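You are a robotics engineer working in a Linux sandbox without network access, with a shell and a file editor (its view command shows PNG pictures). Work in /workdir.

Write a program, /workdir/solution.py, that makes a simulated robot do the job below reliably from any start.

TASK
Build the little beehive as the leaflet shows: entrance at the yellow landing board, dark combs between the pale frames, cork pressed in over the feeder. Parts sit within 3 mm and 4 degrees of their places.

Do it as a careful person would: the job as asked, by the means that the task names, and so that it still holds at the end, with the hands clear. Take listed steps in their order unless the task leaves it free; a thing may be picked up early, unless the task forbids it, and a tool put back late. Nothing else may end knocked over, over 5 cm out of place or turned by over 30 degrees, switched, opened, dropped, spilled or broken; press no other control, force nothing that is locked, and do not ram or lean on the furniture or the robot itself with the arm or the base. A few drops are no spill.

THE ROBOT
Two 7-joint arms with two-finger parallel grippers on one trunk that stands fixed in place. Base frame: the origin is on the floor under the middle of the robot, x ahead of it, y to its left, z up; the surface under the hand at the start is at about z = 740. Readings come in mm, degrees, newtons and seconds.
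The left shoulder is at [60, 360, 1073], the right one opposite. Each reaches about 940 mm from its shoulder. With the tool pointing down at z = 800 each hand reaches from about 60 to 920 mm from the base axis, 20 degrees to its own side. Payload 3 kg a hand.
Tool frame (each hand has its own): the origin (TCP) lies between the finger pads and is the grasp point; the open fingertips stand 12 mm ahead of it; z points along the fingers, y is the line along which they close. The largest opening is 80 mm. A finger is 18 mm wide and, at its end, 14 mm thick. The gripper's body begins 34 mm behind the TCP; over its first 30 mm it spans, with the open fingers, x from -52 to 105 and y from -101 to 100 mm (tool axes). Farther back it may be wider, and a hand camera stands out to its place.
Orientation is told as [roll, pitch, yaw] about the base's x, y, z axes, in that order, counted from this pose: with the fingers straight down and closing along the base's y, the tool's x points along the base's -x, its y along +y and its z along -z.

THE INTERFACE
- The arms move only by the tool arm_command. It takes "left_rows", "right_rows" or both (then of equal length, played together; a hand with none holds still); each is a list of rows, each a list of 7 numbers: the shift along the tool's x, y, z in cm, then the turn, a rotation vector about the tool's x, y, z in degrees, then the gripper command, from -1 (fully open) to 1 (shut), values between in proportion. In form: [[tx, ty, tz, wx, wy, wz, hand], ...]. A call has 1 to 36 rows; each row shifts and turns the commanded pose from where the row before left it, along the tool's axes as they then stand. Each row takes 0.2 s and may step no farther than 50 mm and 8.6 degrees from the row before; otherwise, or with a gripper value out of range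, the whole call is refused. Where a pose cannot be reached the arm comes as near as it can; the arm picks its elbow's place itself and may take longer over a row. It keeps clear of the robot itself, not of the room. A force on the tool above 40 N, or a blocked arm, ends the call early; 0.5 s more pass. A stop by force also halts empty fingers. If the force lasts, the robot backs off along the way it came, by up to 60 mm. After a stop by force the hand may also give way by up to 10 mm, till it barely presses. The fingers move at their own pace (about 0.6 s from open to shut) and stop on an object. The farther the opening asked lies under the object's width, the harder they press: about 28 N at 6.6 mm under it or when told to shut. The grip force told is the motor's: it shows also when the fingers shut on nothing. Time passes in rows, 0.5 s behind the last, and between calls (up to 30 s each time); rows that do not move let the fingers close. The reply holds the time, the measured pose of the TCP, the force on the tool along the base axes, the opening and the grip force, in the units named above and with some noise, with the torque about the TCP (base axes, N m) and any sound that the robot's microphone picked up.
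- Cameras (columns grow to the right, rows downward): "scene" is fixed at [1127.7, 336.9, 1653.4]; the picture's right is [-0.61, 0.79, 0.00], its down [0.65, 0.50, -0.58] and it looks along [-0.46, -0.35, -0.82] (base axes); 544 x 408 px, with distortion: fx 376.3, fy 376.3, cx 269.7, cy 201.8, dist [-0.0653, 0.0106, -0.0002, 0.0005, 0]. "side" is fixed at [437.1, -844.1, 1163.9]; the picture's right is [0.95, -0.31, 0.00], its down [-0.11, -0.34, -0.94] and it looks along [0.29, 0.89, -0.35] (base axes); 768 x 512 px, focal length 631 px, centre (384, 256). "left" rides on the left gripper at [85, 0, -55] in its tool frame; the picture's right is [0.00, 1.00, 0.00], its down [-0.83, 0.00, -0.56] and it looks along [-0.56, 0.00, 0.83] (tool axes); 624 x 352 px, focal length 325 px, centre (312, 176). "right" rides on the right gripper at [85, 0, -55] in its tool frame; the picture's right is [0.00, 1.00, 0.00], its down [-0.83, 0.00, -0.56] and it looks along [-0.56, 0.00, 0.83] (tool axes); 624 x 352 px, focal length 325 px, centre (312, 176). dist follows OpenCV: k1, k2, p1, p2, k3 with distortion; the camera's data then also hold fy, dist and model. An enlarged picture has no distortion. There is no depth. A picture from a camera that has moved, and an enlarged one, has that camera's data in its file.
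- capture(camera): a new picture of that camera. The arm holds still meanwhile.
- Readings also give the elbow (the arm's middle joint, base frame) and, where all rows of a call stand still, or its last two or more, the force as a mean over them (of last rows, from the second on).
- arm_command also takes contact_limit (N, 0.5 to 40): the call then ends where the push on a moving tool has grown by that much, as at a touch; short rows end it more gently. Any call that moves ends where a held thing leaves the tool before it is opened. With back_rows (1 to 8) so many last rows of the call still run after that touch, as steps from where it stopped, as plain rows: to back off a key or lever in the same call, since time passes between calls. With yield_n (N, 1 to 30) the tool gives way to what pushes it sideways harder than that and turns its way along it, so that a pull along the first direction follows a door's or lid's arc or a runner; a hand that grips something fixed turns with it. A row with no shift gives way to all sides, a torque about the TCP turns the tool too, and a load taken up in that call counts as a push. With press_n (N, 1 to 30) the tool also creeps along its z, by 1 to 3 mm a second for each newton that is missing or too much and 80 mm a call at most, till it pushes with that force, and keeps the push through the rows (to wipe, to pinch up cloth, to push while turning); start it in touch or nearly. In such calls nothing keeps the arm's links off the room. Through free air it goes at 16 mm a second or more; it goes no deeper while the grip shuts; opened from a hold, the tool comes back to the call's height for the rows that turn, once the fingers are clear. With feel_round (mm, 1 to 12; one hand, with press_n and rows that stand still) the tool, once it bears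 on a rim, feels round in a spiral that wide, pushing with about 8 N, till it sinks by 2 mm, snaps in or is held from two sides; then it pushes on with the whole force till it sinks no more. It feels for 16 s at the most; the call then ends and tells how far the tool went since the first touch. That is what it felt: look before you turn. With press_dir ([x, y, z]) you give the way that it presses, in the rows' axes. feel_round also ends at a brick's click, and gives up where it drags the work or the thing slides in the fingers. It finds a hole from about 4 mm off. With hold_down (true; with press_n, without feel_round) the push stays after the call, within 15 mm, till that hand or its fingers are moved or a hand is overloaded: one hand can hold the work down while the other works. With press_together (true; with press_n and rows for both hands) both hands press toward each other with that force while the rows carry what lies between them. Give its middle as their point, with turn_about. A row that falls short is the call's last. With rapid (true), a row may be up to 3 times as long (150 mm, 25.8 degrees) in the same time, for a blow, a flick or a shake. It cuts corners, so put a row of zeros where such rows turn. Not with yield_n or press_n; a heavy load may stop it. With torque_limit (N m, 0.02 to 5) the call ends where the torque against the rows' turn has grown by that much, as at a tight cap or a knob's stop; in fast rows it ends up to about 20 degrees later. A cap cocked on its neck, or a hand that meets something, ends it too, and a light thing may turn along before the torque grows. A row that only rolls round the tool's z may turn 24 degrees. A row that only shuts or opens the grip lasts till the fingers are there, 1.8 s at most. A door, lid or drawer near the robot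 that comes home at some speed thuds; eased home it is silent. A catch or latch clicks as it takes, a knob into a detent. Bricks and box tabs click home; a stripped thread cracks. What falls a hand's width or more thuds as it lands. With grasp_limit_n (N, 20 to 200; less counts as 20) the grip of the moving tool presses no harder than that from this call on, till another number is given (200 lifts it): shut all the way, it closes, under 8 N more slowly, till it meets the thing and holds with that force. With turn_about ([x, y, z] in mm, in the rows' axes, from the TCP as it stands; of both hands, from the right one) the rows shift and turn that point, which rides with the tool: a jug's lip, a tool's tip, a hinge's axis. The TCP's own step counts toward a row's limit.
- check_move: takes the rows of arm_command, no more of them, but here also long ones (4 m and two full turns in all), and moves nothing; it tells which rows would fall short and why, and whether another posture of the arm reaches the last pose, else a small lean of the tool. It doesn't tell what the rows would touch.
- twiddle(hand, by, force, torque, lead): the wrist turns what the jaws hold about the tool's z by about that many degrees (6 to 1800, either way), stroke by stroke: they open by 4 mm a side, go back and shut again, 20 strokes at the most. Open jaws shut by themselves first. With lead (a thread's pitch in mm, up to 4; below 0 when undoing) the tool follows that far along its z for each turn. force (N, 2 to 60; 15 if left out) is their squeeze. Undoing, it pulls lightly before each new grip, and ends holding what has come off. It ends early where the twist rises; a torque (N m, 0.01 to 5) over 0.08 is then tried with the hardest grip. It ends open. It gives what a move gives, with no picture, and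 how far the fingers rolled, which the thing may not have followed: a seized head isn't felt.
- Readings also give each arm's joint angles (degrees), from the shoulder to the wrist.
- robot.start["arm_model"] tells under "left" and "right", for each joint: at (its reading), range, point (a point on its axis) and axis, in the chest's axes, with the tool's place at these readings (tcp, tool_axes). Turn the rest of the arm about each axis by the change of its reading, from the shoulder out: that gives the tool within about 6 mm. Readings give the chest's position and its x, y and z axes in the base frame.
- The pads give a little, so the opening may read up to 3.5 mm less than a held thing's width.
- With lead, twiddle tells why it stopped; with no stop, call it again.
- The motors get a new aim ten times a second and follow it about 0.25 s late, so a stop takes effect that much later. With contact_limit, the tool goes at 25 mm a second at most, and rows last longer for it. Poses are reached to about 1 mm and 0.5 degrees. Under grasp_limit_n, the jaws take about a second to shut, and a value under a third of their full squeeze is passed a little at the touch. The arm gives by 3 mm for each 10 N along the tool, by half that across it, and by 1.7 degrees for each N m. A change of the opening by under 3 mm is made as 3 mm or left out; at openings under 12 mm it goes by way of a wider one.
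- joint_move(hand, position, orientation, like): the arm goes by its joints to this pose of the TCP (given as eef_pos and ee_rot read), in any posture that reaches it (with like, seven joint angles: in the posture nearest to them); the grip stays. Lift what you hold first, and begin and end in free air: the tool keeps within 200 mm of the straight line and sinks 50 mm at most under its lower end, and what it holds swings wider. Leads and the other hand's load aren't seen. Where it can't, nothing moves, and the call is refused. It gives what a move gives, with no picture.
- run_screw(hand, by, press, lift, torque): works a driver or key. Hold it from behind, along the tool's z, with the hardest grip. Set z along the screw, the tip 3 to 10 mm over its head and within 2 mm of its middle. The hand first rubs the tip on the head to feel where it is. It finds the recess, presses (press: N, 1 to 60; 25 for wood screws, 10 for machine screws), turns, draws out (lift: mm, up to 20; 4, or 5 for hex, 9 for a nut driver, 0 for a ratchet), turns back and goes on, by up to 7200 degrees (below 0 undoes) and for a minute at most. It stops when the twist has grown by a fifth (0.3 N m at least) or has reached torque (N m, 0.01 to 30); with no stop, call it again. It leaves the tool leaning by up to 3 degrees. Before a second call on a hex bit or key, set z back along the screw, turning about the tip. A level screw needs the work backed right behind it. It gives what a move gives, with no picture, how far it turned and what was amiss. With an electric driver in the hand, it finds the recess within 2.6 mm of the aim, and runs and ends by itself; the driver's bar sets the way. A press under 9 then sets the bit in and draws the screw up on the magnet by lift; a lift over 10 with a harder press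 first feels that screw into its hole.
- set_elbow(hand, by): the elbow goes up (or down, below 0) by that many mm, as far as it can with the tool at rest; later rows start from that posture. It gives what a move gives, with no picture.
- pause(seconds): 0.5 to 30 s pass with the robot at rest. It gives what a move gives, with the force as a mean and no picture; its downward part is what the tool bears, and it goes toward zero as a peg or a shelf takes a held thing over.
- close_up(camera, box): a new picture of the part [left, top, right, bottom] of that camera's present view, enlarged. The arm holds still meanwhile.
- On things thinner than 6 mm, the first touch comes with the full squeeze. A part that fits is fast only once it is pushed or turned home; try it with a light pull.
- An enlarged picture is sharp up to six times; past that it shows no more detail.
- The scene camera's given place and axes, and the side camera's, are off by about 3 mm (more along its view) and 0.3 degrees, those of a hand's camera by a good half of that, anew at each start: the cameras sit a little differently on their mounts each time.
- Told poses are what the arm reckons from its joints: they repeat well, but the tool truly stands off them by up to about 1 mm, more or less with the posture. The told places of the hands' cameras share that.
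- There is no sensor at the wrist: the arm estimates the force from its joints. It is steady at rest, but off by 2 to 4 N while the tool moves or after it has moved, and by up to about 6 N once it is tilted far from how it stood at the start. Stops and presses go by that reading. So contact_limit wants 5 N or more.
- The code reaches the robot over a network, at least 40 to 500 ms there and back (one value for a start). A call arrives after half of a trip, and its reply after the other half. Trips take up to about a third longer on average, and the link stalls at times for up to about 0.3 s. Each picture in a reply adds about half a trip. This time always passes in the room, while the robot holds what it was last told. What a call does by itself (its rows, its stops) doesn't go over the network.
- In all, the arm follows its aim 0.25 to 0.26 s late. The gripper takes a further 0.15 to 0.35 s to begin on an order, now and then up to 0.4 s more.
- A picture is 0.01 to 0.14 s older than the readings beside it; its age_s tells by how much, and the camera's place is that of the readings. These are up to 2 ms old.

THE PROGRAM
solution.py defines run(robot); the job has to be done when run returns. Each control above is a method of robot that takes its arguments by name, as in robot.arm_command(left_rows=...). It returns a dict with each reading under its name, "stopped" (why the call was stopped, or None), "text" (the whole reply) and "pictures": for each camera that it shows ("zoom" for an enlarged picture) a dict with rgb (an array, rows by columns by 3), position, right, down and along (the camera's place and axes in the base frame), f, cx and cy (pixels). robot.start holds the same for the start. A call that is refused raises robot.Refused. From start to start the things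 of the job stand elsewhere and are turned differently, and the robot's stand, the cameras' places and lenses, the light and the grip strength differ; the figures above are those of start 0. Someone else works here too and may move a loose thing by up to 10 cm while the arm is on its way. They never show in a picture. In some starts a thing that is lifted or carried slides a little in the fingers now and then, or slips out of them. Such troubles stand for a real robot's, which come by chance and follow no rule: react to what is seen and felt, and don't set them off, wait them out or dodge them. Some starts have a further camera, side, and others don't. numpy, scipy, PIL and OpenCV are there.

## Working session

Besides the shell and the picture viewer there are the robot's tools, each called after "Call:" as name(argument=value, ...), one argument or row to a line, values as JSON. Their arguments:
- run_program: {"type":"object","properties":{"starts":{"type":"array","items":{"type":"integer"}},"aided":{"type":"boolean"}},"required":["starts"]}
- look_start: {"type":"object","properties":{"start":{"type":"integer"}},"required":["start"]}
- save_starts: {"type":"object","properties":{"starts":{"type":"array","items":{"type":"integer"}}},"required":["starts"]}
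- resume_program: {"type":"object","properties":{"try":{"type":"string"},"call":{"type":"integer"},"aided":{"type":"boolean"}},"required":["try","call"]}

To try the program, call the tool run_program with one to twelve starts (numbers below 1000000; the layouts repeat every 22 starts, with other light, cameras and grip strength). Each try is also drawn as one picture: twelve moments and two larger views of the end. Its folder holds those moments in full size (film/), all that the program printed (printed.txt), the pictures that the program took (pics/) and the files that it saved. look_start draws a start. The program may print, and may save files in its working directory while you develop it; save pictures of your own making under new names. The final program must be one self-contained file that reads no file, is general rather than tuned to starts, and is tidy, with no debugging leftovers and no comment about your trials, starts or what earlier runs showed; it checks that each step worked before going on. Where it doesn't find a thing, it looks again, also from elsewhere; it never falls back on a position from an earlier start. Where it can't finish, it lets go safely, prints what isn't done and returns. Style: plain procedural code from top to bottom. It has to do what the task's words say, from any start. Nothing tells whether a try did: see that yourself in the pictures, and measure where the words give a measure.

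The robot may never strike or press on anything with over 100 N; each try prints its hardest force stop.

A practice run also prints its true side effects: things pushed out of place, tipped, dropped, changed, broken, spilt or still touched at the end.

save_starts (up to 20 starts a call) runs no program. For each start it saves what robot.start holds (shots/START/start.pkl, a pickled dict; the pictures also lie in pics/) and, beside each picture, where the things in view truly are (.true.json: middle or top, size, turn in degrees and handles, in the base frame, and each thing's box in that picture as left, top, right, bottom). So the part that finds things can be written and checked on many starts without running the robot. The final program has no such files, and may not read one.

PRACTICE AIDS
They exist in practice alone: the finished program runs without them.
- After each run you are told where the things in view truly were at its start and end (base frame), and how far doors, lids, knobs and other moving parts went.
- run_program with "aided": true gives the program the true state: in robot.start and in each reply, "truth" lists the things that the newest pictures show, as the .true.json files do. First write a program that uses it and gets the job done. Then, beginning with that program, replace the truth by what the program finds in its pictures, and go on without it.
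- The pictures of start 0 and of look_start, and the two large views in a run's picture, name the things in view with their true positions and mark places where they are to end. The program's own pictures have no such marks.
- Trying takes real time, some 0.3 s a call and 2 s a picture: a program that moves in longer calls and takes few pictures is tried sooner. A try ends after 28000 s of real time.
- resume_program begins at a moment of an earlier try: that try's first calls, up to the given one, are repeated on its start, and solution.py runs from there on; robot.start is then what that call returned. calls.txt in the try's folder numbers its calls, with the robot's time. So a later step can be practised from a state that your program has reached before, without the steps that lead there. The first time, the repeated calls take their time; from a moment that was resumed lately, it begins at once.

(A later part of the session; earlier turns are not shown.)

```bash
cd /workdir && cat src/4_motion.py src/5_find.py src/6_take.py
```

```text
# ---------------------------------------------------------------- moving

class Setback(Exception):
    """A step did not work out, and may be begun anew."""


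class GiveUp(Exception):
    """The job cannot be finished."""


DOWN = np.diag([-1.0, 1.0, -1.0, 1.0])      # the tool with its fingers straight down
CAMERA = pose((85, 0, -55), pitch=-34) @ pose(yaw=90)       # a hand's camera, in the tool's axes
PICTURE, FOCAL = np.array([624, 352]), 325
SIGN = {"left": 1, "right": -1}
OTHER = {"left": "right", "right": "left"}
CLEAR_Z = TABLE + 240                       # at this height the tool, and what it carries, passes over everything
LONGEST = 716.0                             # the arm from shoulder to wrist, stretched as far as is sound


def shoulder(side):
    return np.array([60.0, 360.0 * SIGN[side], 1073.0])


def stretch(side, T):
    """How far the wrist is from the shoulder with the tool at T."""
    fingers = T[..., :3, 2]
    way = T[..., :3, 3] - 207 * fingers - shoulder(side)
    along = (way * fingers).sum(-1)
    return np.hypot(along, norm(way - along[..., None] * fingers, axis=-1) - 88)


def drawn_in(side, T, limit=LONGEST - 4):
    """T, drawn toward the shoulder as far as is needed to reach it."""
    way = (shoulder(side) - T[:3, 3]) * (1, 1, 0)
    for back in range(0, 400, 2):
        nearer = shift(*way / norm(way) * back) @ T
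        if stretch(side, nearer) <= limit:
            break
    return nearer


def direction(way):
    return np.degrees(np.arctan2(way[..., 1], way[..., 0]))


def bearing(side, T):
    return direction(T[..., :3, 3] - shoulder(side))


def wrist_turn(side, T):
    """How far the last joint stands from the middle of its range, about, with the tool at T."""
    return wrap(heading(T @ DOWN) - bearing(side, T) + 45 * SIGN[side])


def lean(T):
    return angle_of(-T[..., 2, 2])


def sideways(T):
    """Whether the tool leans so far that the arm needs another posture."""
    return lean(T) > 56


def effort(side, T):
    """How awkward tool poses are for the arm: more so near those that have failed, endlessly if out of its range."""
    turn = abs(wrist_turn(side, T)) * ~sideways(T)
    askew = abs(wrap(direction(T[..., :3, 2]) - bearing(side, T @ shift(z=-207))))
    sound = (stretch(side, T) < LONGEST - 4) & (turn < 145) & (lean(T) < 100) & (~sideways(T) | (abs(askew - 63) < 37))
    cost = 0.4 * lean(T) + 0.6 * np.maximum(0, turn - 90) + 30 * sideways(T)
    for failed in hands[side]["failed"]:
        angle = angle_of(((T[..., :3, :3] * failed[:3, :3]).sum((-1, -2)) - 1) / 2)
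        cost = cost + 150 * np.exp(-(norm(T[..., :3, 3] - failed[:3, 3], axis=-1) / 50) ** 2 - (angle / 35) ** 2)
    return np.where(sound, cost, np.inf)


def note(reply):
    """Takes over the readings of a reply."""
    for side, hand in hands.items():
        if side + "_eef_pos" in reply:
            hand["tool"] = pose(reply[side + "_eef_pos"], *reply[side + "_ee_rot"]) @ DOWN
            hand["opening"] = reply[side + "_gripper_width"]
            hand["force"] = np.array(reply[side + "_contact_force"])
            hand["joints"] = np.array(reply[side + "_joint angles"])
            hand["heard"] = reply.get("heard", "")
            if hand["holds"]:
                places[hand["holds"]] = hand["tool"] @ hand["held"]
    return reply


def check_holds():
    for hand in hands.values():
        if hand["holds"] and hand["opening"] < 4:
            name, hand["holds"] = hand["holds"], None
            astray.add(name)
            raise Setback(f"the {name} slipped out of the fingers")


def rows_along(side, path):
    """The argument that takes a hand through the poses, one a row."""
    steps = [untwist(inv(A) @ B) for A, B in zip([hands[side]["aim"], *path], path)]
    return {side + "_rows": [[*map(float, step[:3] / 10), *map(float, step[3:]), hands[side]["grip"]] for step in steps]}


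def follow(robot, side, path, **options):
    """Runs the tool through the poses. Tells whether it went through without a stop."""
    hand = hands[side]
    for first in range(0, len(path), 36):
        piece = path[first:first + 36]
        reply = note(robot.arm_command(**rows_along(side, piece), **options))
        hand["aim"] = piece[-1]
        distance, angle = apart(hand["aim"], hand["tool"])
        trace("follow", side, reply, len(piece))
        short = reply["stopped"] or angle > 2.5 or (distance > 6 and norm(hand["force"]) < 8)
        if short:
            hand["aim"] = hand["tool"]
        check_holds()
        if short:
            return False
    return True


def line(A, B, step=40.0, turn=7.5):
    """Poses from A to B, at most step and turn apart, with a gentle start and end."""
    distance, angle = apart(A, B)
    count = max(distance / step, angle / turn, 1e-6)
    shares = np.ones(int(np.ceil(count)))
    if count > 1.5 and step > 12:
        shares = np.r_[0.3, 0.7, shares[1:], 0.7, 0.3]
    spin = untwist(inv(A) @ B)[3:]
    return [shift(*(B - A)[:3, 3] * s) @ A @ twist(np.r_[0, 0, 0, spin * s]) for s in np.cumsum(shares) / shares.sum()]


def move(robot, side, *stops, step=40.0, rest=1, **options):
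    """Moves in straight lines through the stops and rests at the last. Tells whether it got there."""
    path = [hands[side]["aim"]]
    for T in stops:
        path += line(path[-1], T, step)
    return follow(robot, side, path[1:] + path[-1:] * rest, **options)


def raised(T, height):
    return shift(z=max(0.0, height - T[2, 3])) @ T


def swing(side, A, B):
    """Poses from A to B that turn the hand the way round that the wrist allows."""
    turn = wrist_turn(side, B) + bearing(side, B) - wrist_turn(side, A) - bearing(side, A)
    unturned = B.copy()
    unturned[:3, :3] = pose(yaw=-turn)[:3, :3] @ B[:3, :3]
    distance, tilt = apart(A, unturned)
    count = int(np.ceil(max(distance / 42, (abs(turn) + tilt) / 8, 1e-6)))
    shares = np.r_[0.3, 0.7, np.ones(count - 1), 0.7, 0.3] if count > 1 else np.ones(1)
    spin, path = untwist(inv(A) @ unturned)[3:], []
    for s in np.cumsum(shares) / shares.sum():
        T = pose(yaw=turn * s) @ A @ twist(np.r_[0, 0, 0, spin * s])
        T[:3, 3] = A[:3, 3] + (B - A)[:3, 3] * s
        path.append(T)
    return path


def high_over(side, T):
    """A pose in free air over T, where the arm may change its posture."""
    if sideways(T):
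        return drawn_in(side, raised(shift(max(0, 620 - T[0, 3])) @ T, CLEAR_Z + 70), LONGEST - 15)
    return drawn_in(side, raised(T, CLEAR_Z + 110), LONGEST - 15)


def rise(robot, side, height=CLEAR_Z, **options):
    start = hands[side]["aim"]
    if sideways(start):
        return move(robot, side, raised(start, TABLE + 150), high_over(side, start), **options)
    return move(robot, side, drawn_in(side, raised(start, height), LONGEST), **options)


def wound_up(side):
    return abs(hands[side]["joints"] - hands[side]["posture"])[[0, 2]].max() > 40


def change_posture(robot, side, goal):
    """Takes a hand high over the goal by the joints, in a posture as like the arm's first one as may be."""
    hand, T = hands[side], high_over(side, goal)
    rise(robot, side, CLEAR_Z + 110, rest=0)
    turn = Rotation.from_matrix((T @ DOWN)[:3, :3]).as_euler("xyz", degrees=True)
    try:
        reply = note(robot.joint_move(hand=side, position=T[:3, 3].tolist(), orientation=turn.tolist(), like=hand["posture"]))
        hand["aim"] = hand["tool"] if reply["stopped"] else T
        trace("follow", side, reply, 0)
        trace("joints", hand["joints"])
        check_holds()
    except robot.Refused as refusal:
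        trace("refused", refusal)


def travel(robot, side, goal, height=CLEAR_Z):
    """Goes up, over and down to the goal."""
    hand = hands[side]
    if sideways(hand["aim"]):
        change_posture(robot, side, drawn_in(side, pose((620, hand["aim"][1, 3], CLEAR_Z), yaw=-45 * SIGN[side]) @ DOWN))
        if wound_up(side):
            change_posture(robot, side, goal)
    if sideways(goal) or (wound_up(side) and not hand["holds"] and apart(hand["aim"], goal)[0] > 150):
        change_posture(robot, side, goal)
    start = hand["aim"]
    if sideways(start) != sideways(goal):
        raise Setback(f"the {side} arm found no posture for its way")
    if sideways(goal):
        path = line(start, shift(z=150) @ goal) + line(shift(z=150) @ goal, goal)
    elif norm((goal - start)[:2, 3]) < 12 and apart(start, goal)[1] < 5:
        path = line(start, goal)
    else:
        up, over = drawn_in(side, raised(start, height), LONGEST), drawn_in(side, raised(goal, height), LONGEST)
        path = line(start, up) + swing(side, up, over) + line(over, goal)
    if max(lean(start), lean(goal)) > 10 and goal[2, 3] < CLEAR_Z:
        check_reach(robot, side, path[::-int(np.ceil(len(path) / 36))][::-1])
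    if not follow(robot, side, path + [goal]):
        raise Setback(f"the {side} arm did not get where it was sent")
    hand["aim"] = hand["aim"] @ twist(0.3 * untwist(inv(hand["aim"]) @ hand["tool"]))


def check_reach(robot, side, path):
    text = robot.check_move(**rows_along(side, path))["text"]
    trace("reach", text)
    if "fall short" in text:
        raise Setback(f"the {side} arm would fall short")


def stand_back(robot, side):
    rest = pose((470, 520 * SIGN[side], 1130)) @ DOWN
    if apart(rest, hands[side]["aim"])[0] > 30:
        travel(robot, side, rest)


def set_opening(robot, side, width):
    hands[side]["grip"] = float(1 - width / 40)
    return follow(robot, side, [hands[side]["aim"]])


def look(robot, side):
    reply = note(robot.capture(camera=side))
    check_holds()
    return view_of(reply["pictures"][side], side)


def look_closely(robot, side, points):
    """An enlarged picture that holds the points."""
    seen = apply(inv(hands[side]["tool"] @ CAMERA), points)
    at = PICTURE / 2 + FOCAL * seen[:, :2] / np.maximum(seen[:, 2:], 1)
    half = PICTURE / 2 * np.clip(((np.ptp(at, axis=0) + 20) / PICTURE).max(), 0.25, 1)
    centre = np.clip((at.min(0) + at.max(0)) / 2, half, PICTURE - half)
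    frame = [int(round(edge)) for edge in (*centre - half, *centre + half)]
    return view_of(note(robot.close_up(camera=side, box=frame))["pictures"]["zoom"], side)


def viewpoint(side, target, distance, yaw, slant=25.0):
    """The tool pose from which the camera has the target in full view, slant degrees from straight down."""
    T = pose(target, pitch=25 - slant, yaw=yaw) @ DOWN
    return drawn_in(side, T @ shift(-85 + 0.42 * distance, 0, 55 - 0.91 * distance), LONGEST - 15)


def gap(points, ignore=()):
    """For each point, how far it is at least from the table's parts."""
    least = np.full(points.shape[:-1], 1000.0)
    for name, place in places.items():
        if name not in ignore:
            local = apply(inv(place), points.reshape(-1, 3))
            for planes in shape_of(name)["solids"]:
                least = np.minimum(least, (local @ planes[:, :3].T - planes[:, 3]).max(1).reshape(least.shape))
    return least


def hand_points(opening):
    """Points on the fingers, the gripper's body, the camera and the wrist, in the tool's axes."""
    half = opening / 2
    return np.r_[grid([-9, 0, 9], [-half - 14, -half, half, half + 14], [12, 1, -10]), grid(both(11), both(half + 24), [-22]),
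                 grid(np.linspace(-36, 36, 6), np.linspace(-104, 104, 15), [-31]),
                 grid(both(36), np.linspace(-104, 104, 9), [-64, -100]),
                 grid(np.linspace(-54, 108, 12), [-26, 0, 26], [-42, -90]),
                 grid(np.linspace(-70, 70, 5), np.linspace(-70, 70, 5), [-140, -190])]


# ---------------------------------------------------------------- finding the parts

LONG_WALLS = ["long wall 1", "long wall 2"]
WALLS = LONG_WALLS + ["entrance wall", "vent wall"]
FRAMES = ["feeder", "comb 1", "comb 2", "pale frame 1", "pale frame 2"]
SURE = 0.5      # share of matched edges at which a part counts as seen
waited = {}     # part -> where it stood when it was last taken


def doubt_of(name):
    return IN_STAND if WAITING[kind(name)] else ON_TABLE


def middle(name):
    return apply(places[name], shape_of(name)["bounds"].mean(0))


def level(name):
    """Sets a waiting part's noted pose upright, at its waiting height."""
    places[name] = pose((*places[name][:2, 3], TABLE + WAITING[kind(name)]), yaw=heading(places[name]))


def find(name, views, near=None, least=SURE):
    """Searches pictures for a waiting part and notes its place."""
    T, merit = search(name, views, doubt_of(name), near)
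    trace("find", name, T, merit)
    if merit > least:
        places[name] = T
    return merit > least


def survey(robot, side, names):
    """Looks over the hand's side of the table, from one place after another, till it has found the parts."""
    missing = list(names)
    for x, y, yaw in ((690, 190, 0), (720, 50, -20), (700, 350, -80), (700, 100, -100), (700, 480, 0), (820, 250, -40), (640, 200, 60)):
        views = []
        for aside in both(60):
            travel(robot, side, viewpoint(side, (x, (y + aside) * SIGN[side], TABLE + 70), 470, yaw * SIGN[side], 21))
            views.append(look(robot, side))
        missing = [name for name in missing if not find(name, views)]
        if not missing:
            return
    raise GiveUp("not found: " + ", ".join(missing))


def note_stand(stand, names):
    """The stand lies under the row of parts that it holds."""
    centre = np.mean([places[name][:2, 3] for name in names], axis=0)
    places[stand] = pose((*centre, TABLE), yaw=heading(places[names[0]]))


def confirm(name, view):
    """Fits a waiting part near its noted place. Tells whether it is there."""
    level(name)
    nudges = grid(np.arange(-24, 24.1, 1.5), np.arange(-8, 8.1), [0], [0], [0], np.arange(-4, 4.1))
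    T, _ = track(name, places[name], [view], doubt_of(name), places[name] @ twist(nudges))
    T, merit = either_way(name, T, [view], doubt_of(name))
    trace("confirm", name, T, merit, places[name])
    if merit > SURE:
        places[name] = T
    return merit > SURE


def look_for(robot, side, name):
    """Looks from several sides for a waiting part that has left its noted place."""
    for yaw in (0, -90, 50):
        travel(robot, side, viewpoint(side, (*middle(name)[:2], TABLE + 60), 420, yaw * SIGN[side], 15))
        if find(name, [look(robot, side)], places[name], 0.65):
            return
    astray.add(name)
    raise Setback(f"the {name} does not stand near its place")


def see_again(robot, side, name):
    """Checks that a waiting part is where it was; if not, finds it anew. Tells whether it was there."""
    view, was = look(robot, side), places[name]
    if confirm(name, view):
        return apart(was, places[name])[0] < 8
    if not find(name, [view], was):
        look_for(robot, side, name)
    return False


def calibrate(robot, side, name, yaws):
    """Finds how the camera sits on the hand, from views of one part from several sides."""
    for _ in range(3):
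        views = []
        for k, yaw in enumerate(yaws):
            travel(robot, side, viewpoint(side, middle(name), (300, 350)[k % 2], yaw * SIGN[side], (22, 36)[k % 2]))
            views.append(look(robot, side))
        if not confirm(name, views[-1]) and not find(name, views, places[name]):
            survey(robot, side, [name])
            continue
        level(name)
        T, = fit_together(views, [(name, places[name], ON_TABLE, places[name])], (10, 8, 6, 4, 3, 2, 2, 1.5),
                          {side: MOUNT_DOUBT})
        shares = [edge_share(name, T, [view]) for view in views]
        trace("calibrate", side, name, T, views[0]["offset"], shares)
        if min(shares) > SURE:
            places[name] = T
            hands[side].update(mount=views[0]["offset"], calibrated=True)
            return
    raise GiveUp(f"there is no steady view of the {name}")


def move_hive(T):
    places["floor"] = T
    for name, seat in built.items():
        places[name] = T @ seat


def in_hive(name):
    return inv(places["floor"]) @ places[name]


def see_hive(view):
    """Measures where the hive stands. Tells whether it is near its noted place."""
    level("floor")
    nudges = grid(np.arange(-15, 16, 1.0), np.arange(-15, 16, 1.0), [0], [0], [0], np.arange(-6, 7, 1))
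    T, share = track("floor", places["floor"], [view], HIVE, places["floor"] @ twist(nudges))
    trace("hive", view["side"], T, share)
    move_hive(T if share > SURE else places["floor"])
    return share > SURE


def find_hive(view):
    """Searches widely for a hive that has been moved. Tells whether it was found."""
    was = places["floor"]
    turned = [best_match("floor", [view], was, was @ twist(grid(*[np.arange(-120, 121, 3)] * 2, [0], [0], [0], [yaw])))
              for yaw in range(-30, 31, 2)]
    move_hive(best_match("floor", [view], was, np.array(turned)))
    found = see_hive(view)
    if not found:
        move_hive(was)
    return found


def off_seat(name, seat):
    """How far the part's farthest corner is from its place."""
    corners = grid(*shape_of(name)["bounds"].T) * ((0, 0, 1) if name == "cork" else 1)
    if name in WALLS + FRAMES:
        corners = corners[corners[:, 2] == corners[:, 2].max()]
    return norm(apply(in_hive(name), corners) - apply(seat, corners), axis=1).max()


def nearer_hand(side, point):
    """The hand that suits a point of the table: the given one, unless the point lies on the other's side."""
    return OTHER[side] if point[1] * SIGN[side] < -60 and hands[OTHER[side]]["calibrated"] else side


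def locate(robot, side, name, seats=()):
    """Finds a part wherever and however it lies, first near its noted place. Gives the hand that suits it."""
    guesses = [places[name], waited.get(name, places[name]), *(places["floor"] @ seat for seat in seats[:2])]
    last = np.clip(middle(name)[:2], (600, -600), (900, 600))
    further = sorted(grid([650, 880], [-500, -170, 170, 500]), key=lambda target: norm(target - last))
    targets, best = [last, *further], 0
    while targets:
        target = targets.pop(0)
        side = nearer_hand(side, target)
        stand_back(robot, OTHER[side])
        hands[side]["grip"], views = -1.0, []
        for yaw, slant in ((-130, 28), (-50, 14), (35, 36)):
            travel(robot, side, viewpoint(side, (*target, TABLE + 40), 400, yaw * SIGN[side], slant))
            views.append(look(robot, side))
        if built and norm(target - places["floor"][:2, 3]) < 200:
            see_hive(views[1])
        T, merit = search_loose(name, views, guesses)
        trace("locate", name, T, merit, views)
        found = apply(T, shape_of(name)["bounds"].mean(0))
        well_seen = norm(found[:2] - target) < 110
        if merit > 0.5 and well_seen:
            places[name] = T
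            return nearer_hand(side, found)
        if merit > max(0.3, best + 0.02):
            targets.insert(0, found[:2])
            guesses, best = [T, *guesses], merit
    raise GiveUp(f"the {name} is not to be found")


# ---------------------------------------------------------------- taking a part

# Where the tool holds each kind of part (y, z in the part's axes), and how wide the part is there.
HOLDS = {"long wall": (3.5, -20, 16), "entrance wall": (0, -18, 9), "vent wall": (0, -18, 9), "feeder": (0, 3, 23),
         "comb": (0, 3, 16), "pale frame": (0, 3, 16), "cover": (0, 25.5, 26), "cork": (0, 26, 30), "roof": (0, 78, 16)}
ROUND = ("cover", "cork")
PLAY = 16       # how much wider than the part the fingers open to go round it


def grasps(name):
    """The ways to hold a part: tool poses in its axes."""
    y, z, _ = HOLDS[kind(name)]
    return np.array([pose((0, y, z), yaw=yaw) @ DOWN for yaw in range(0, 360, {"cork": 30, "cover": 90}.get(name, 180))])


def choose_grasp(side, name, goals):
    """The grasp that suits the wrist best, both here and at one of the goals."""
    options = []
    for grasp in grasps(name):
        T = places[name] @ grasp
        room = gap(apply(T, hand_points(HOLDS[kind(name)][2] + PLAY)), [name]).min()
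        for goal in goals:
            ends = abs(wrist_turn(side, T)), abs(wrist_turn(side, goal @ grasp))
            options.append((max(ends) + 0.2 * min(ends) + 30 * max(0, 4 - room), grasp))
    return min(options, key=lambda option: option[0])[1]


def close_on(robot, side, name, grasp, width):
    """Shuts the fingers, which are round the part, and eases it up."""
    hand, T = hands[side], hands[side]["aim"]
    if not set_opening(robot, side, 0) or abs(hand["opening"] - width) > 4:
        set_opening(robot, side, width + PLAY)
        move(robot, side, T @ shift(z=-40), step=10)
        raise Setback(f"the fingers missed the {name}")
    hand.update(holds=name, held=inv(grasp), taken=inv(grasp))
    if not move(robot, side, T @ shift(z=-28) if lean(T) < 12 else shift(z=28) @ T, step=8, rest=0):
        let_go(robot, side)
        astray.add(name)
        raise Setback(f"the {name} is stuck")


def take(robot, side, name, goals):
    """Picks a waiting part up, so that it can go to one of the goals."""
    width = HOLDS[kind(name)][2]
    hands[side]["grip"] = 1 - (width + PLAY) / 40
    for _ in range(4):
        grasp = choose_grasp(side, name, goals)
        travel(robot, side, drawn_in(side, raised(places[name] @ grasp, CLEAR_Z)))
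        if not see_again(robot, side, name):
            continue
        above = drawn_in(side, shift(z=50) @ places[name] @ grasp, LONGEST + 2)
        if not (move(robot, side, above) and confirm(name, look(robot, side))):
            continue
        level(name)
        T, waited[name] = places[name] @ grasp, places[name]
        if move(robot, side, shift(z=35) @ T, T, step=8, contact_limit=12):
            close_on(robot, side, name, grasp, width)
            return travel(robot, side, drawn_in(side, raised(T, CLEAR_Z)))
        move(robot, side, above)
    astray.add(name)
    raise Setback(f"there is no way to the {name}")


def let_go(robot, side, wider=12):
    hand = hands[side]
    hand["holds"] = None
    set_opening(robot, side, hand["opening"] + wider)
    move(robot, side, hand["aim"] @ shift(z=-30), step=10, rest=0)


def carry(side, T):
    """The tool pose that brings the held part to T."""
    return T @ inv(hands[side]["held"])


def set_aside(robot, side, name, seats=()):
    """Stands a part on a free spot of the table, well in from its near edge."""
    reach = shape_of(name)["bounds"][1]
    inside = grid(np.linspace(-reach[0], reach[0], 15), np.linspace(-reach[1], reach[1], 11), [8])
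    options = []
    for x, y, yaw in grid(np.arange(580, 790, 20), np.arange(200, 680, 20) * SIGN[side], [0, 90, 180, 270]):
        T = pose((x, y, TABLE), yaw=yaw)
        points = apply(T, inside)
        room = min(gap(points, [name]).min(), (points[:, 0] - TABLE_X[0]).min() + 20,
                   (TABLE_Y[1] - abs(points[:, 1])).min() + 40)
        options.append((min(room, 50) - 0.05 * abs(x - 760) - 0.05 * abs(wrap(yaw - heading(places[name]))), T))
    goal = max(options, key=lambda option: option[0])[1]
    if not hands[side]["holds"]:
        take(robot, side, name, [goal])
    travel(robot, side, carry(side, shift(z=25) @ goal))
    move(robot, side, carry(side, shift(z=-1) @ goal), step=3, contact_limit=6)
    let_go(robot, side)
    level(name)
```

```bash
cd /workdir && cat src/7_recover.py
```

```text
# ---------------------------------------------------------------- getting a fallen part back

def pinch(axis, width, xs, ys, zs):
    """Places where the fingers can close on a part along one of its axes."""
    turn = {"x": pose(yaw=90), "y": np.eye(4), "z": pose(roll=90)}[axis]
    return [(shift(*point) @ turn, width) for point in grid(xs, ys, zs)]


def frame_pinches(width):
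    return (pinch("y", width, [-40, 0, 40], [0], [-80]) + pinch("y", width, both(42), [0], [-45, -12])
            + pinch("z", 10, both(61.5), [0], [-5]))


SHORT_WALL_PINCHES = pinch("y", 9, both(44), [0], [-14, -52, -91]) + pinch("y", 9, [0], [0], [-14, -88])
PINCHES = {"long wall": (pinch("y", 16, [-72, 0, 72], [3.5], [-20]) + pinch("y", 9, [-74, 0, 74], [0], [-91])
                         + pinch("y", 9, both(74), [0], [-55]) + pinch("z", 22, [-48, -16, 16, 48], [8], [-20])),
           "entrance wall": SHORT_WALL_PINCHES + pinch("x", 36.5, both(40.2), [0], [-107]), "vent wall": SHORT_WALL_PINCHES,
           "feeder": frame_pinches(24), "comb": frame_pinches(15.6), "pale frame": frame_pinches(15.6),
           "cover": (pinch("x", 26, [0], [0], [26]) + pinch("y", 26, [0], [0], [26])
                     + pinch("z", 6, both(97), [-50, 0, 50], [9]) + pinch("z", 6, [-70, 0, 70], both(72), [9])),
           "cork": [(pose((0, 0, 18), yaw=yaw), 30) for yaw in range(0, 180, 15)],
           "roof": pinch("y", 16, [-110, -60, 0, 60, 110], [0], [74])}
TOO_HARD = 260      # the cost above which a way is not tried


def room_for(name, grasps, width, chart):
    """For each grasp of a part where it lies: how high the hand passes over other things on its way in."""
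    poses, points = places[name] @ grasps, hand_points(width + PLAY)
    return np.min([height_over(chart, apply(poses, points - (0, 0, back))).min(1) for back in (0, 20, 45)], axis=0)


def fits_round(name, grasp, width):
    """Whether the hand gets to a grasp without meeting the part itself."""
    points = apply(grasp, np.concatenate([hand_points(width + PLAY) - (0, 0, back) for back in (0, 15)]))
    return all((points @ planes[:, :3].T - planes[:, 3]).max(1).min() > 1 for planes in shape_of(name)["solids"])


def proper_grasp(side, name, seats):
    """A grasp of the part as it lies with which it can go straight to a seat, if there is one."""
    slides = np.zeros((1, 3)) if name in ROUND else grid([0, -15, 15], [0], [0, 7] if name in WALLS else [0])
    options = (shifts(slides)[:, None] @ grasps(name)).reshape(-1, 4, 4)
    room = room_for(name, options, HOLDS[kind(name)][2], relief([name], 4))
    cost = effort(side, places[name] @ options) + np.repeat(abs(slides) @ (1, 1, 3), len(grasps(name)))
    if seats:
        cost += np.min([effort(side, places["floor"] @ seat @ options) for seat in seats], axis=0)
    cost[room < 1.5] = np.inf
    trace("proper", cost.min(), room.max())
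    return options[cost.argmin()] if cost.min() < TOO_HARD else None


def seize(robot, side, name, grasp, width):
    """Takes a part that lies anyhow, by the given grasp."""
    hand, T = hands[side], places[name] @ grasp
    hand["failed"].append(T)
    hand["grip"] = 1 - (width + PLAY) / 40
    travel(robot, side, T @ shift(z=-45))
    check_reach(robot, side, [T, shift(z=60) @ T])
    move(robot, side, T @ shift(z=-20), step=10, rest=2)
    miss = (T @ shift(z=-20) - hand["tool"])[:3, 3]
    if not move(robot, side, shift(*0.7 * miss) @ T, step=3, contact_limit=7):
        short = apart(hand["tool"], T)[0]
        move(robot, side, hand["aim"] @ shift(z=-2 if short < 4 else -40), step=10)
        if short >= 4:
            raise Setback(f"the hand met something on its way to the {name}")
    close_on(robot, side, name, grasp, width)
    rise(robot, side, CLEAR_Z + 40, step=25)
    hand["failed"].pop()


def edge_line(name):
    """How far from the robot a flat part's middle lies when its top overhangs the table's edge enough to be grasped."""
    return TABLE_X[0] - shape_of(name)["bounds"][0, 2] / 2 - (35 if name in WALLS else 22)


def edge_effort(side, ys):
    """How awkward it is to take a flat part off the table's edge at these places."""
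    tools = shifts(grid([TABLE_X[0] - 15], ys, [TABLE]))[:, None] @ pose(pitch=-90) @ turns(grid([0], [0], both(90))) @ DOWN
    return effort(side, tools).mean(1) - 66


def rests(name):
    """How a part may be let go: its axis that is to point up, by how much that may be off, and the cost."""
    if name in WALLS + FRAMES:
        return [((0, 1, 0), 54, 0), ((0, -1, 0), 54, 15 * (name in LONG_WALLS))]
    return [((0, 0, 1), 18, 0)] + [((*way, 0), 15, 100) for way in ring(1, sides=24) if name == "cork"]


def release_for(side, name, grasp, width, chart):
    """The best tool pose at which to lay down a part held by the grasp, and its cost.

    Walls and frames are best laid flat with their top over the table's edge; the other parts are stood upright.
    """
    model, flat = shape_of(name), name in WALLS + FRAMES
    centre, corners = model["bounds"].mean(0), np.concatenate(model["corners"])
    tools = DOWN @ turns(grid(np.arange(-52.5, 53, 7.5), np.arange(-52.5, 53, 7.5), [0]))
    parts = tools[~sideways(tools)] @ inv(grasp)
    parts = shifts(-apply(parts, centre[None])[:, 0]) @ parts
    parts = shifts(grid([0], [0], TABLE - apply(parts, corners)[..., 2].min(1))) @ parts
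    clear = apply(parts @ grasp, hand_points(width + PLAY))[..., 2].min(1) > TABLE + 1
    best = np.inf, None
    for up, limit, price in rests(name):
        tilt = angle_of(parts[:, 2, :3] @ up)
        rank = np.where(clear & (tilt < limit), tilt + 0.3 * lean(parts @ grasp), np.inf)
        if rank.min() == np.inf:
            continue
        part, tilt = parts[rank.argmin()], tilt[rank.argmin()]
        x, y, yaw = grid([edge_line(name) if flat and tilt < 8 else 600, 630, 680, 740],
                         np.arange(160, 640, 30) * SIGN[side], np.arange(-180, 180, 45)).T
        poses = twist(np.c_[x, y, np.zeros((len(x), 3)), yaw + 180 - direction(part[:3, 2])]) @ part
        at_edge = (x < 590) & (yaw == 0)
        spread = (apply(poses, model["points"][::3]) - np.c_[x, y, x][:, None]) * (1.1 + tilt / 90) * (1, 1, 0)
        under = TABLE - height_over(chart, spread + np.c_[x, y, np.full(len(x), TABLE)][:, None])
        free = (under.max(1) < TABLE + 1) & (at_edge | ((under > 0).mean(1) > 0.9) & (x > 590))
        free &= height_over(chart, apply(poses @ grasp, hand_points(width + PLAY))).min(1) > 1
        cost = price + tilt + effort(side, poses @ grasp) + 0.03 * abs(y - middle(name)[1])
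        if flat:
            cost += np.minimum(edge_effort(side, y), 60 + 1000 * at_edge) + ~at_edge * (50 + abs(yaw) / 4 + (x - 600) / 5)
        cost[~free] = np.inf
        if cost.min() < best[0]:
            best = cost.min(), poses[cost.argmin()] @ grasp
    return best


def makeshift(side, name):
    """A pinch of the part as it lies, the part's width there and where to lay it down, if there is such a way."""
    chart, options = relief([name], 4), []
    backs = np.arange(0, 11, 1.5)
    ways = np.array([pose(pitch=pitch) @ pose(yaw=yaw) for pitch in np.arange(0, 360, 7.5) for yaw in (0, 180)])
    for place, width in PINCHES[kind(name)]:
        all_round = place @ ways
        cost = effort(side, places[name] @ all_round)
        for way, price in zip(all_round[cost < TOO_HARD], cost[cost < TOO_HARD]):
            deep = way @ shifts(grid([0], [0], -backs))
            room = room_for(name, deep, width, chart)
            k = next((k for k in np.flatnonzero(room > 1.5) if fits_round(name, deep[k], width)), None)
            if k is not None:
                options.append((price + 2 * backs[k], deep[k], width))
    best = TOO_HARD, None
    for price, grasp, width in sorted(options, key=lambda option: option[0])[:120]:
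        if price < best[0]:
            cost, release = release_for(side, name, grasp, width, chart)
            if price + cost < best[0]:
                best = price + cost, (grasp, width, release)
    trace("makeshift", len(options), best[0], *(best[1] or ()))
    return best[1]


def lay_down(robot, side, release):
    """Sets the held part on the table with the tool about at release, and lets it go."""
    hands[side]["failed"].append(release)
    travel(robot, side, shift(z=30) @ release, CLEAR_Z + 70)
    move(robot, side, shift(z=8) @ release, step=6, rest=0, contact_limit=7)
    move(robot, side, shift(z=-8) @ release, step=1.5, contact_limit=5)
    move(robot, side, shift(z=1) @ hands[side]["tool"])
    let_go(robot, side, PLAY)
    move(robot, side, hands[side]["aim"] @ shift(z=-20), step=10, rest=0)
    hands[side]["failed"].pop()


def slide_ways(side, name, chart):
    """Ways to slide a part to the table's edge, the clearest first: each a row of motions in the base frame."""
    dice, centre = np.random.default_rng(len(hands[side]["failed"])), middle(name)
    ys = np.arange(140, 640, 15) * SIGN[side]
    prices = edge_effort(side, ys)
    ends = dice.choice(np.flatnonzero(prices < np.inf), 1500)
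    turn = wrap(180 - direction(places[name][:3, 2]))
    goals = np.c_[np.full(len(ends), edge_line(name) - centre[0]), ys[ends] - centre[1], np.full(len(ends), turn)]
    vias = goals * dice.random((len(ends), 3)) + dice.normal(size=goals.shape) * (60, 60, 20) * dice.integers(0, 2, (len(ends), 1))
    vias[:300] = goals[:300] / 2
    shares = np.linspace(0, 1, 13)[1:, None]
    ways = np.concatenate([vias[:, None] * shares, vias[:, None] + (goals - vias)[:, None] * shares], 1)
    motions = twist(np.insert(ways, [2, 2, 2], 0, axis=2) + (*centre, 0, 0, 0)) @ shift(*-centre)
    points = apply(motions @ places[name], shape_of(name)["points"][::7])
    height = height_over(chart, points)
    steps = norm(np.diff(ways, axis=1, prepend=0), axis=2)
    blocked = (height < -3).sum(2) + 0.1 * (points[..., 2] - height > TABLE + 1).sum(2)
    cost = prices[ends] + (steps * (0.1 + 0.4 * blocked)).sum(1)
    cost[(ways[..., 0] + centre[0]).min(1) < min(edge_line(name), centre[0]) - 1] = np.inf
    best = np.argsort(cost)[:40]
    return motions[best], steps[best].cumsum(1)


def slide(robot, side, name):
    """Presses the open fingertips on a wall or frame and slides it some way toward the table's edge."""
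    hand, T, bounds = hands[side], places[name], shape_of(name)["bounds"]
    chart, slope = relief([name], 4), angle_of(abs(T[2, 1]))
    face = T @ shift(0, np.sign(T[2, 1]) * -bounds[0, 1], bounds[0, 2] / 2)
    tips, hand["grip"] = grid([0], both(27), [12]), 0.0
    touches = []
    for x, z, yaw, pitch in grid([0, -15, 15, -50, 50], [0, -15, 15], np.arange(0, 360, 30), [0, -25, 25]):
        touch = pose(apply(face, (x, 0, z)), pitch=pitch, yaw=yaw) @ DOWN @ shift(z=-12)
        drops = (apply(touch, tips) - face[:3, 3]) @ face[:3, 1] / face[2, 1]
        under = apply(inv(face), apply(touch, tips) - np.outer(drops, (0, 0, 1)))
        if (abs(under[:, [0, 2]]) < (bounds[1, 0] - 14, -bounds[0, 2] / 2 - 8)).all():
            touches.append((shift(z=9 * np.sin(np.radians(abs(pitch))) - drops.min()) @ touch, 0.3 * np.hypot(x, z) + 2 * np.ptp(drops)))
    if not touches or slope > 55:
        raise Setback(f"there is no way to get at the {name}")
    prices, touches = np.array([price for _, price in touches]), np.array([touch for touch, _ in touches])
    most = 260 if slope < 7 and middle(name)[2] < TABLE + 16 else 70
    for motions, lengths in zip(*slide_ways(side, name, chart)):
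        count = max(1, np.sum(lengths <= most))
        tools = np.r_[[np.eye(4)], motions[:count]][:, None] @ touches
        sound = (effort(side, tools) < np.inf) & (height_over(chart, apply(tools, hand_points(40))).min(2) > -1)
        sound[1:] &= apply(tools[1:], tips)[..., 0].min(2) > TABLE_X[0] + 3
        reach = sound.cumprod(0).sum(0) - 1
        merit = np.where(reach > 0, 150 * lengths[reach - 1] / lengths[count - 1] - prices - effort(side, touches), -np.inf)
        k = merit.argmax()
        if reach[k] > 0 and lengths[reach[k] - 1] >= min(25, lengths[count - 1]):
            break
    else:
        raise Setback(f"there is no room to slide the {name}")
    trace("slide", touches[k], tools[reach[k], k], lengths[reach[k] - 1], lengths[-1])
    travel(robot, side, shift(z=25) @ touches[k])
    move(robot, side, shift(z=4) @ touches[k], step=7, contact_limit=7)
    path = [hand["aim"]] * 8
    for motion in motions[:reach[k]]:
        path += line(path[-1], motion @ path[0], 5, 3)
    for first in range(0, len(path), 34):
        follow(robot, side, path[first:first + 34] + path[first:first + 34][-1:] * 2, press_n=9, press_dir=(-path[0][2, :3]).tolist())
        hand["aim"] = path[first:first + 34][-1]
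    move(robot, side, shift(z=40) @ hand["aim"], step=10, rest=2)
    hand["aim"], places[name] = hand["tool"], motions[reach[k] - 1] @ T


def flatten(name):
    """If a wall or frame lies about flat on the table, notes it as lying just so."""
    T, bounds = places[name], shape_of(name)["bounds"]
    up, centre = np.sign(T[2, 1]), middle(name)
    level_pose = pose(yaw=direction(T[:3, 2]) + 90 * up) @ pose(roll=90 * up)
    level_pose[:3, 3] = (*T[:2, 3], TABLE - bounds[0, 1])
    if name in WALLS + FRAMES and apart(T, level_pose)[1] < 2 and norm(apply(level_pose, bounds.mean(0)) - centre) < 2:
        places[name] = level_pose


def recover(robot, side, name, seats):
    """Gets a part that lies astray into a hand, unless it is in its seat. Gives that hand.

    A part that offers no proper grasp is laid down anew, or slid to the table's edge, till it does.
    """
    if name == "floor":
        raise GiveUp("the floor is not to be found")
    for hand in hands.values():
        hand["failed"] = []
    for _ in range(16):
        try:
            rise(robot, side, step=20)
            side = locate(robot, side, name, seats)
            flatten(name)
            seat = min(seats, key=lambda seat: off_seat(name, seat), default=None)
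            if seats and off_seat(name, seat) < 2.5:
                built[name] = seat
            elif (grasp := proper_grasp(side, name, seats)) is not None:
                seize(robot, side, name, grasp, HOLDS[kind(name)][2])
            elif way := makeshift(side, name):
                seize(robot, side, name, *way[:2])
                lay_down(robot, side, way[2])
                continue
            elif name in WALLS + FRAMES:
                slide(robot, side, name)
                continue
            else:
                break
            astray.discard(name)
            return side
        except Setback as setback:
            print(f"Setback: {setback}")
            if hands[side]["holds"]:
                put_away(robot, side)
    raise GiveUp(f"the {name} lies where it cannot be taken")


def put_away(robot, side):
    """Lays the part that a hand holds on a free spot of the table."""
    hand = hands[side]
    for _ in range(4):
        name = hand["holds"]
        if name:
            release = release_for(side, name, inv(hand["held"]), hand["opening"], relief([name], 4))[1]
            try:
                if release is not None:
                    lay_down(robot, side, release)
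            except Setback as setback:
                print(f"Setback: {setback}")


def attempt(robot, step, side, name, seats=()):
    """Does a step with a part, and begins it anew after a setback."""
    for again in range(8):
        try:
            if name in astray:
                side = recover(robot, side, name, seats)
            elif again:
                rise(robot, side, step=12)
            if name not in built:
                step(robot, side, name, seats)
            return
        except Setback as setback:
            print(f"Setback: {setback}")
    raise GiveUp(f"the {name} gave too many setbacks")
```

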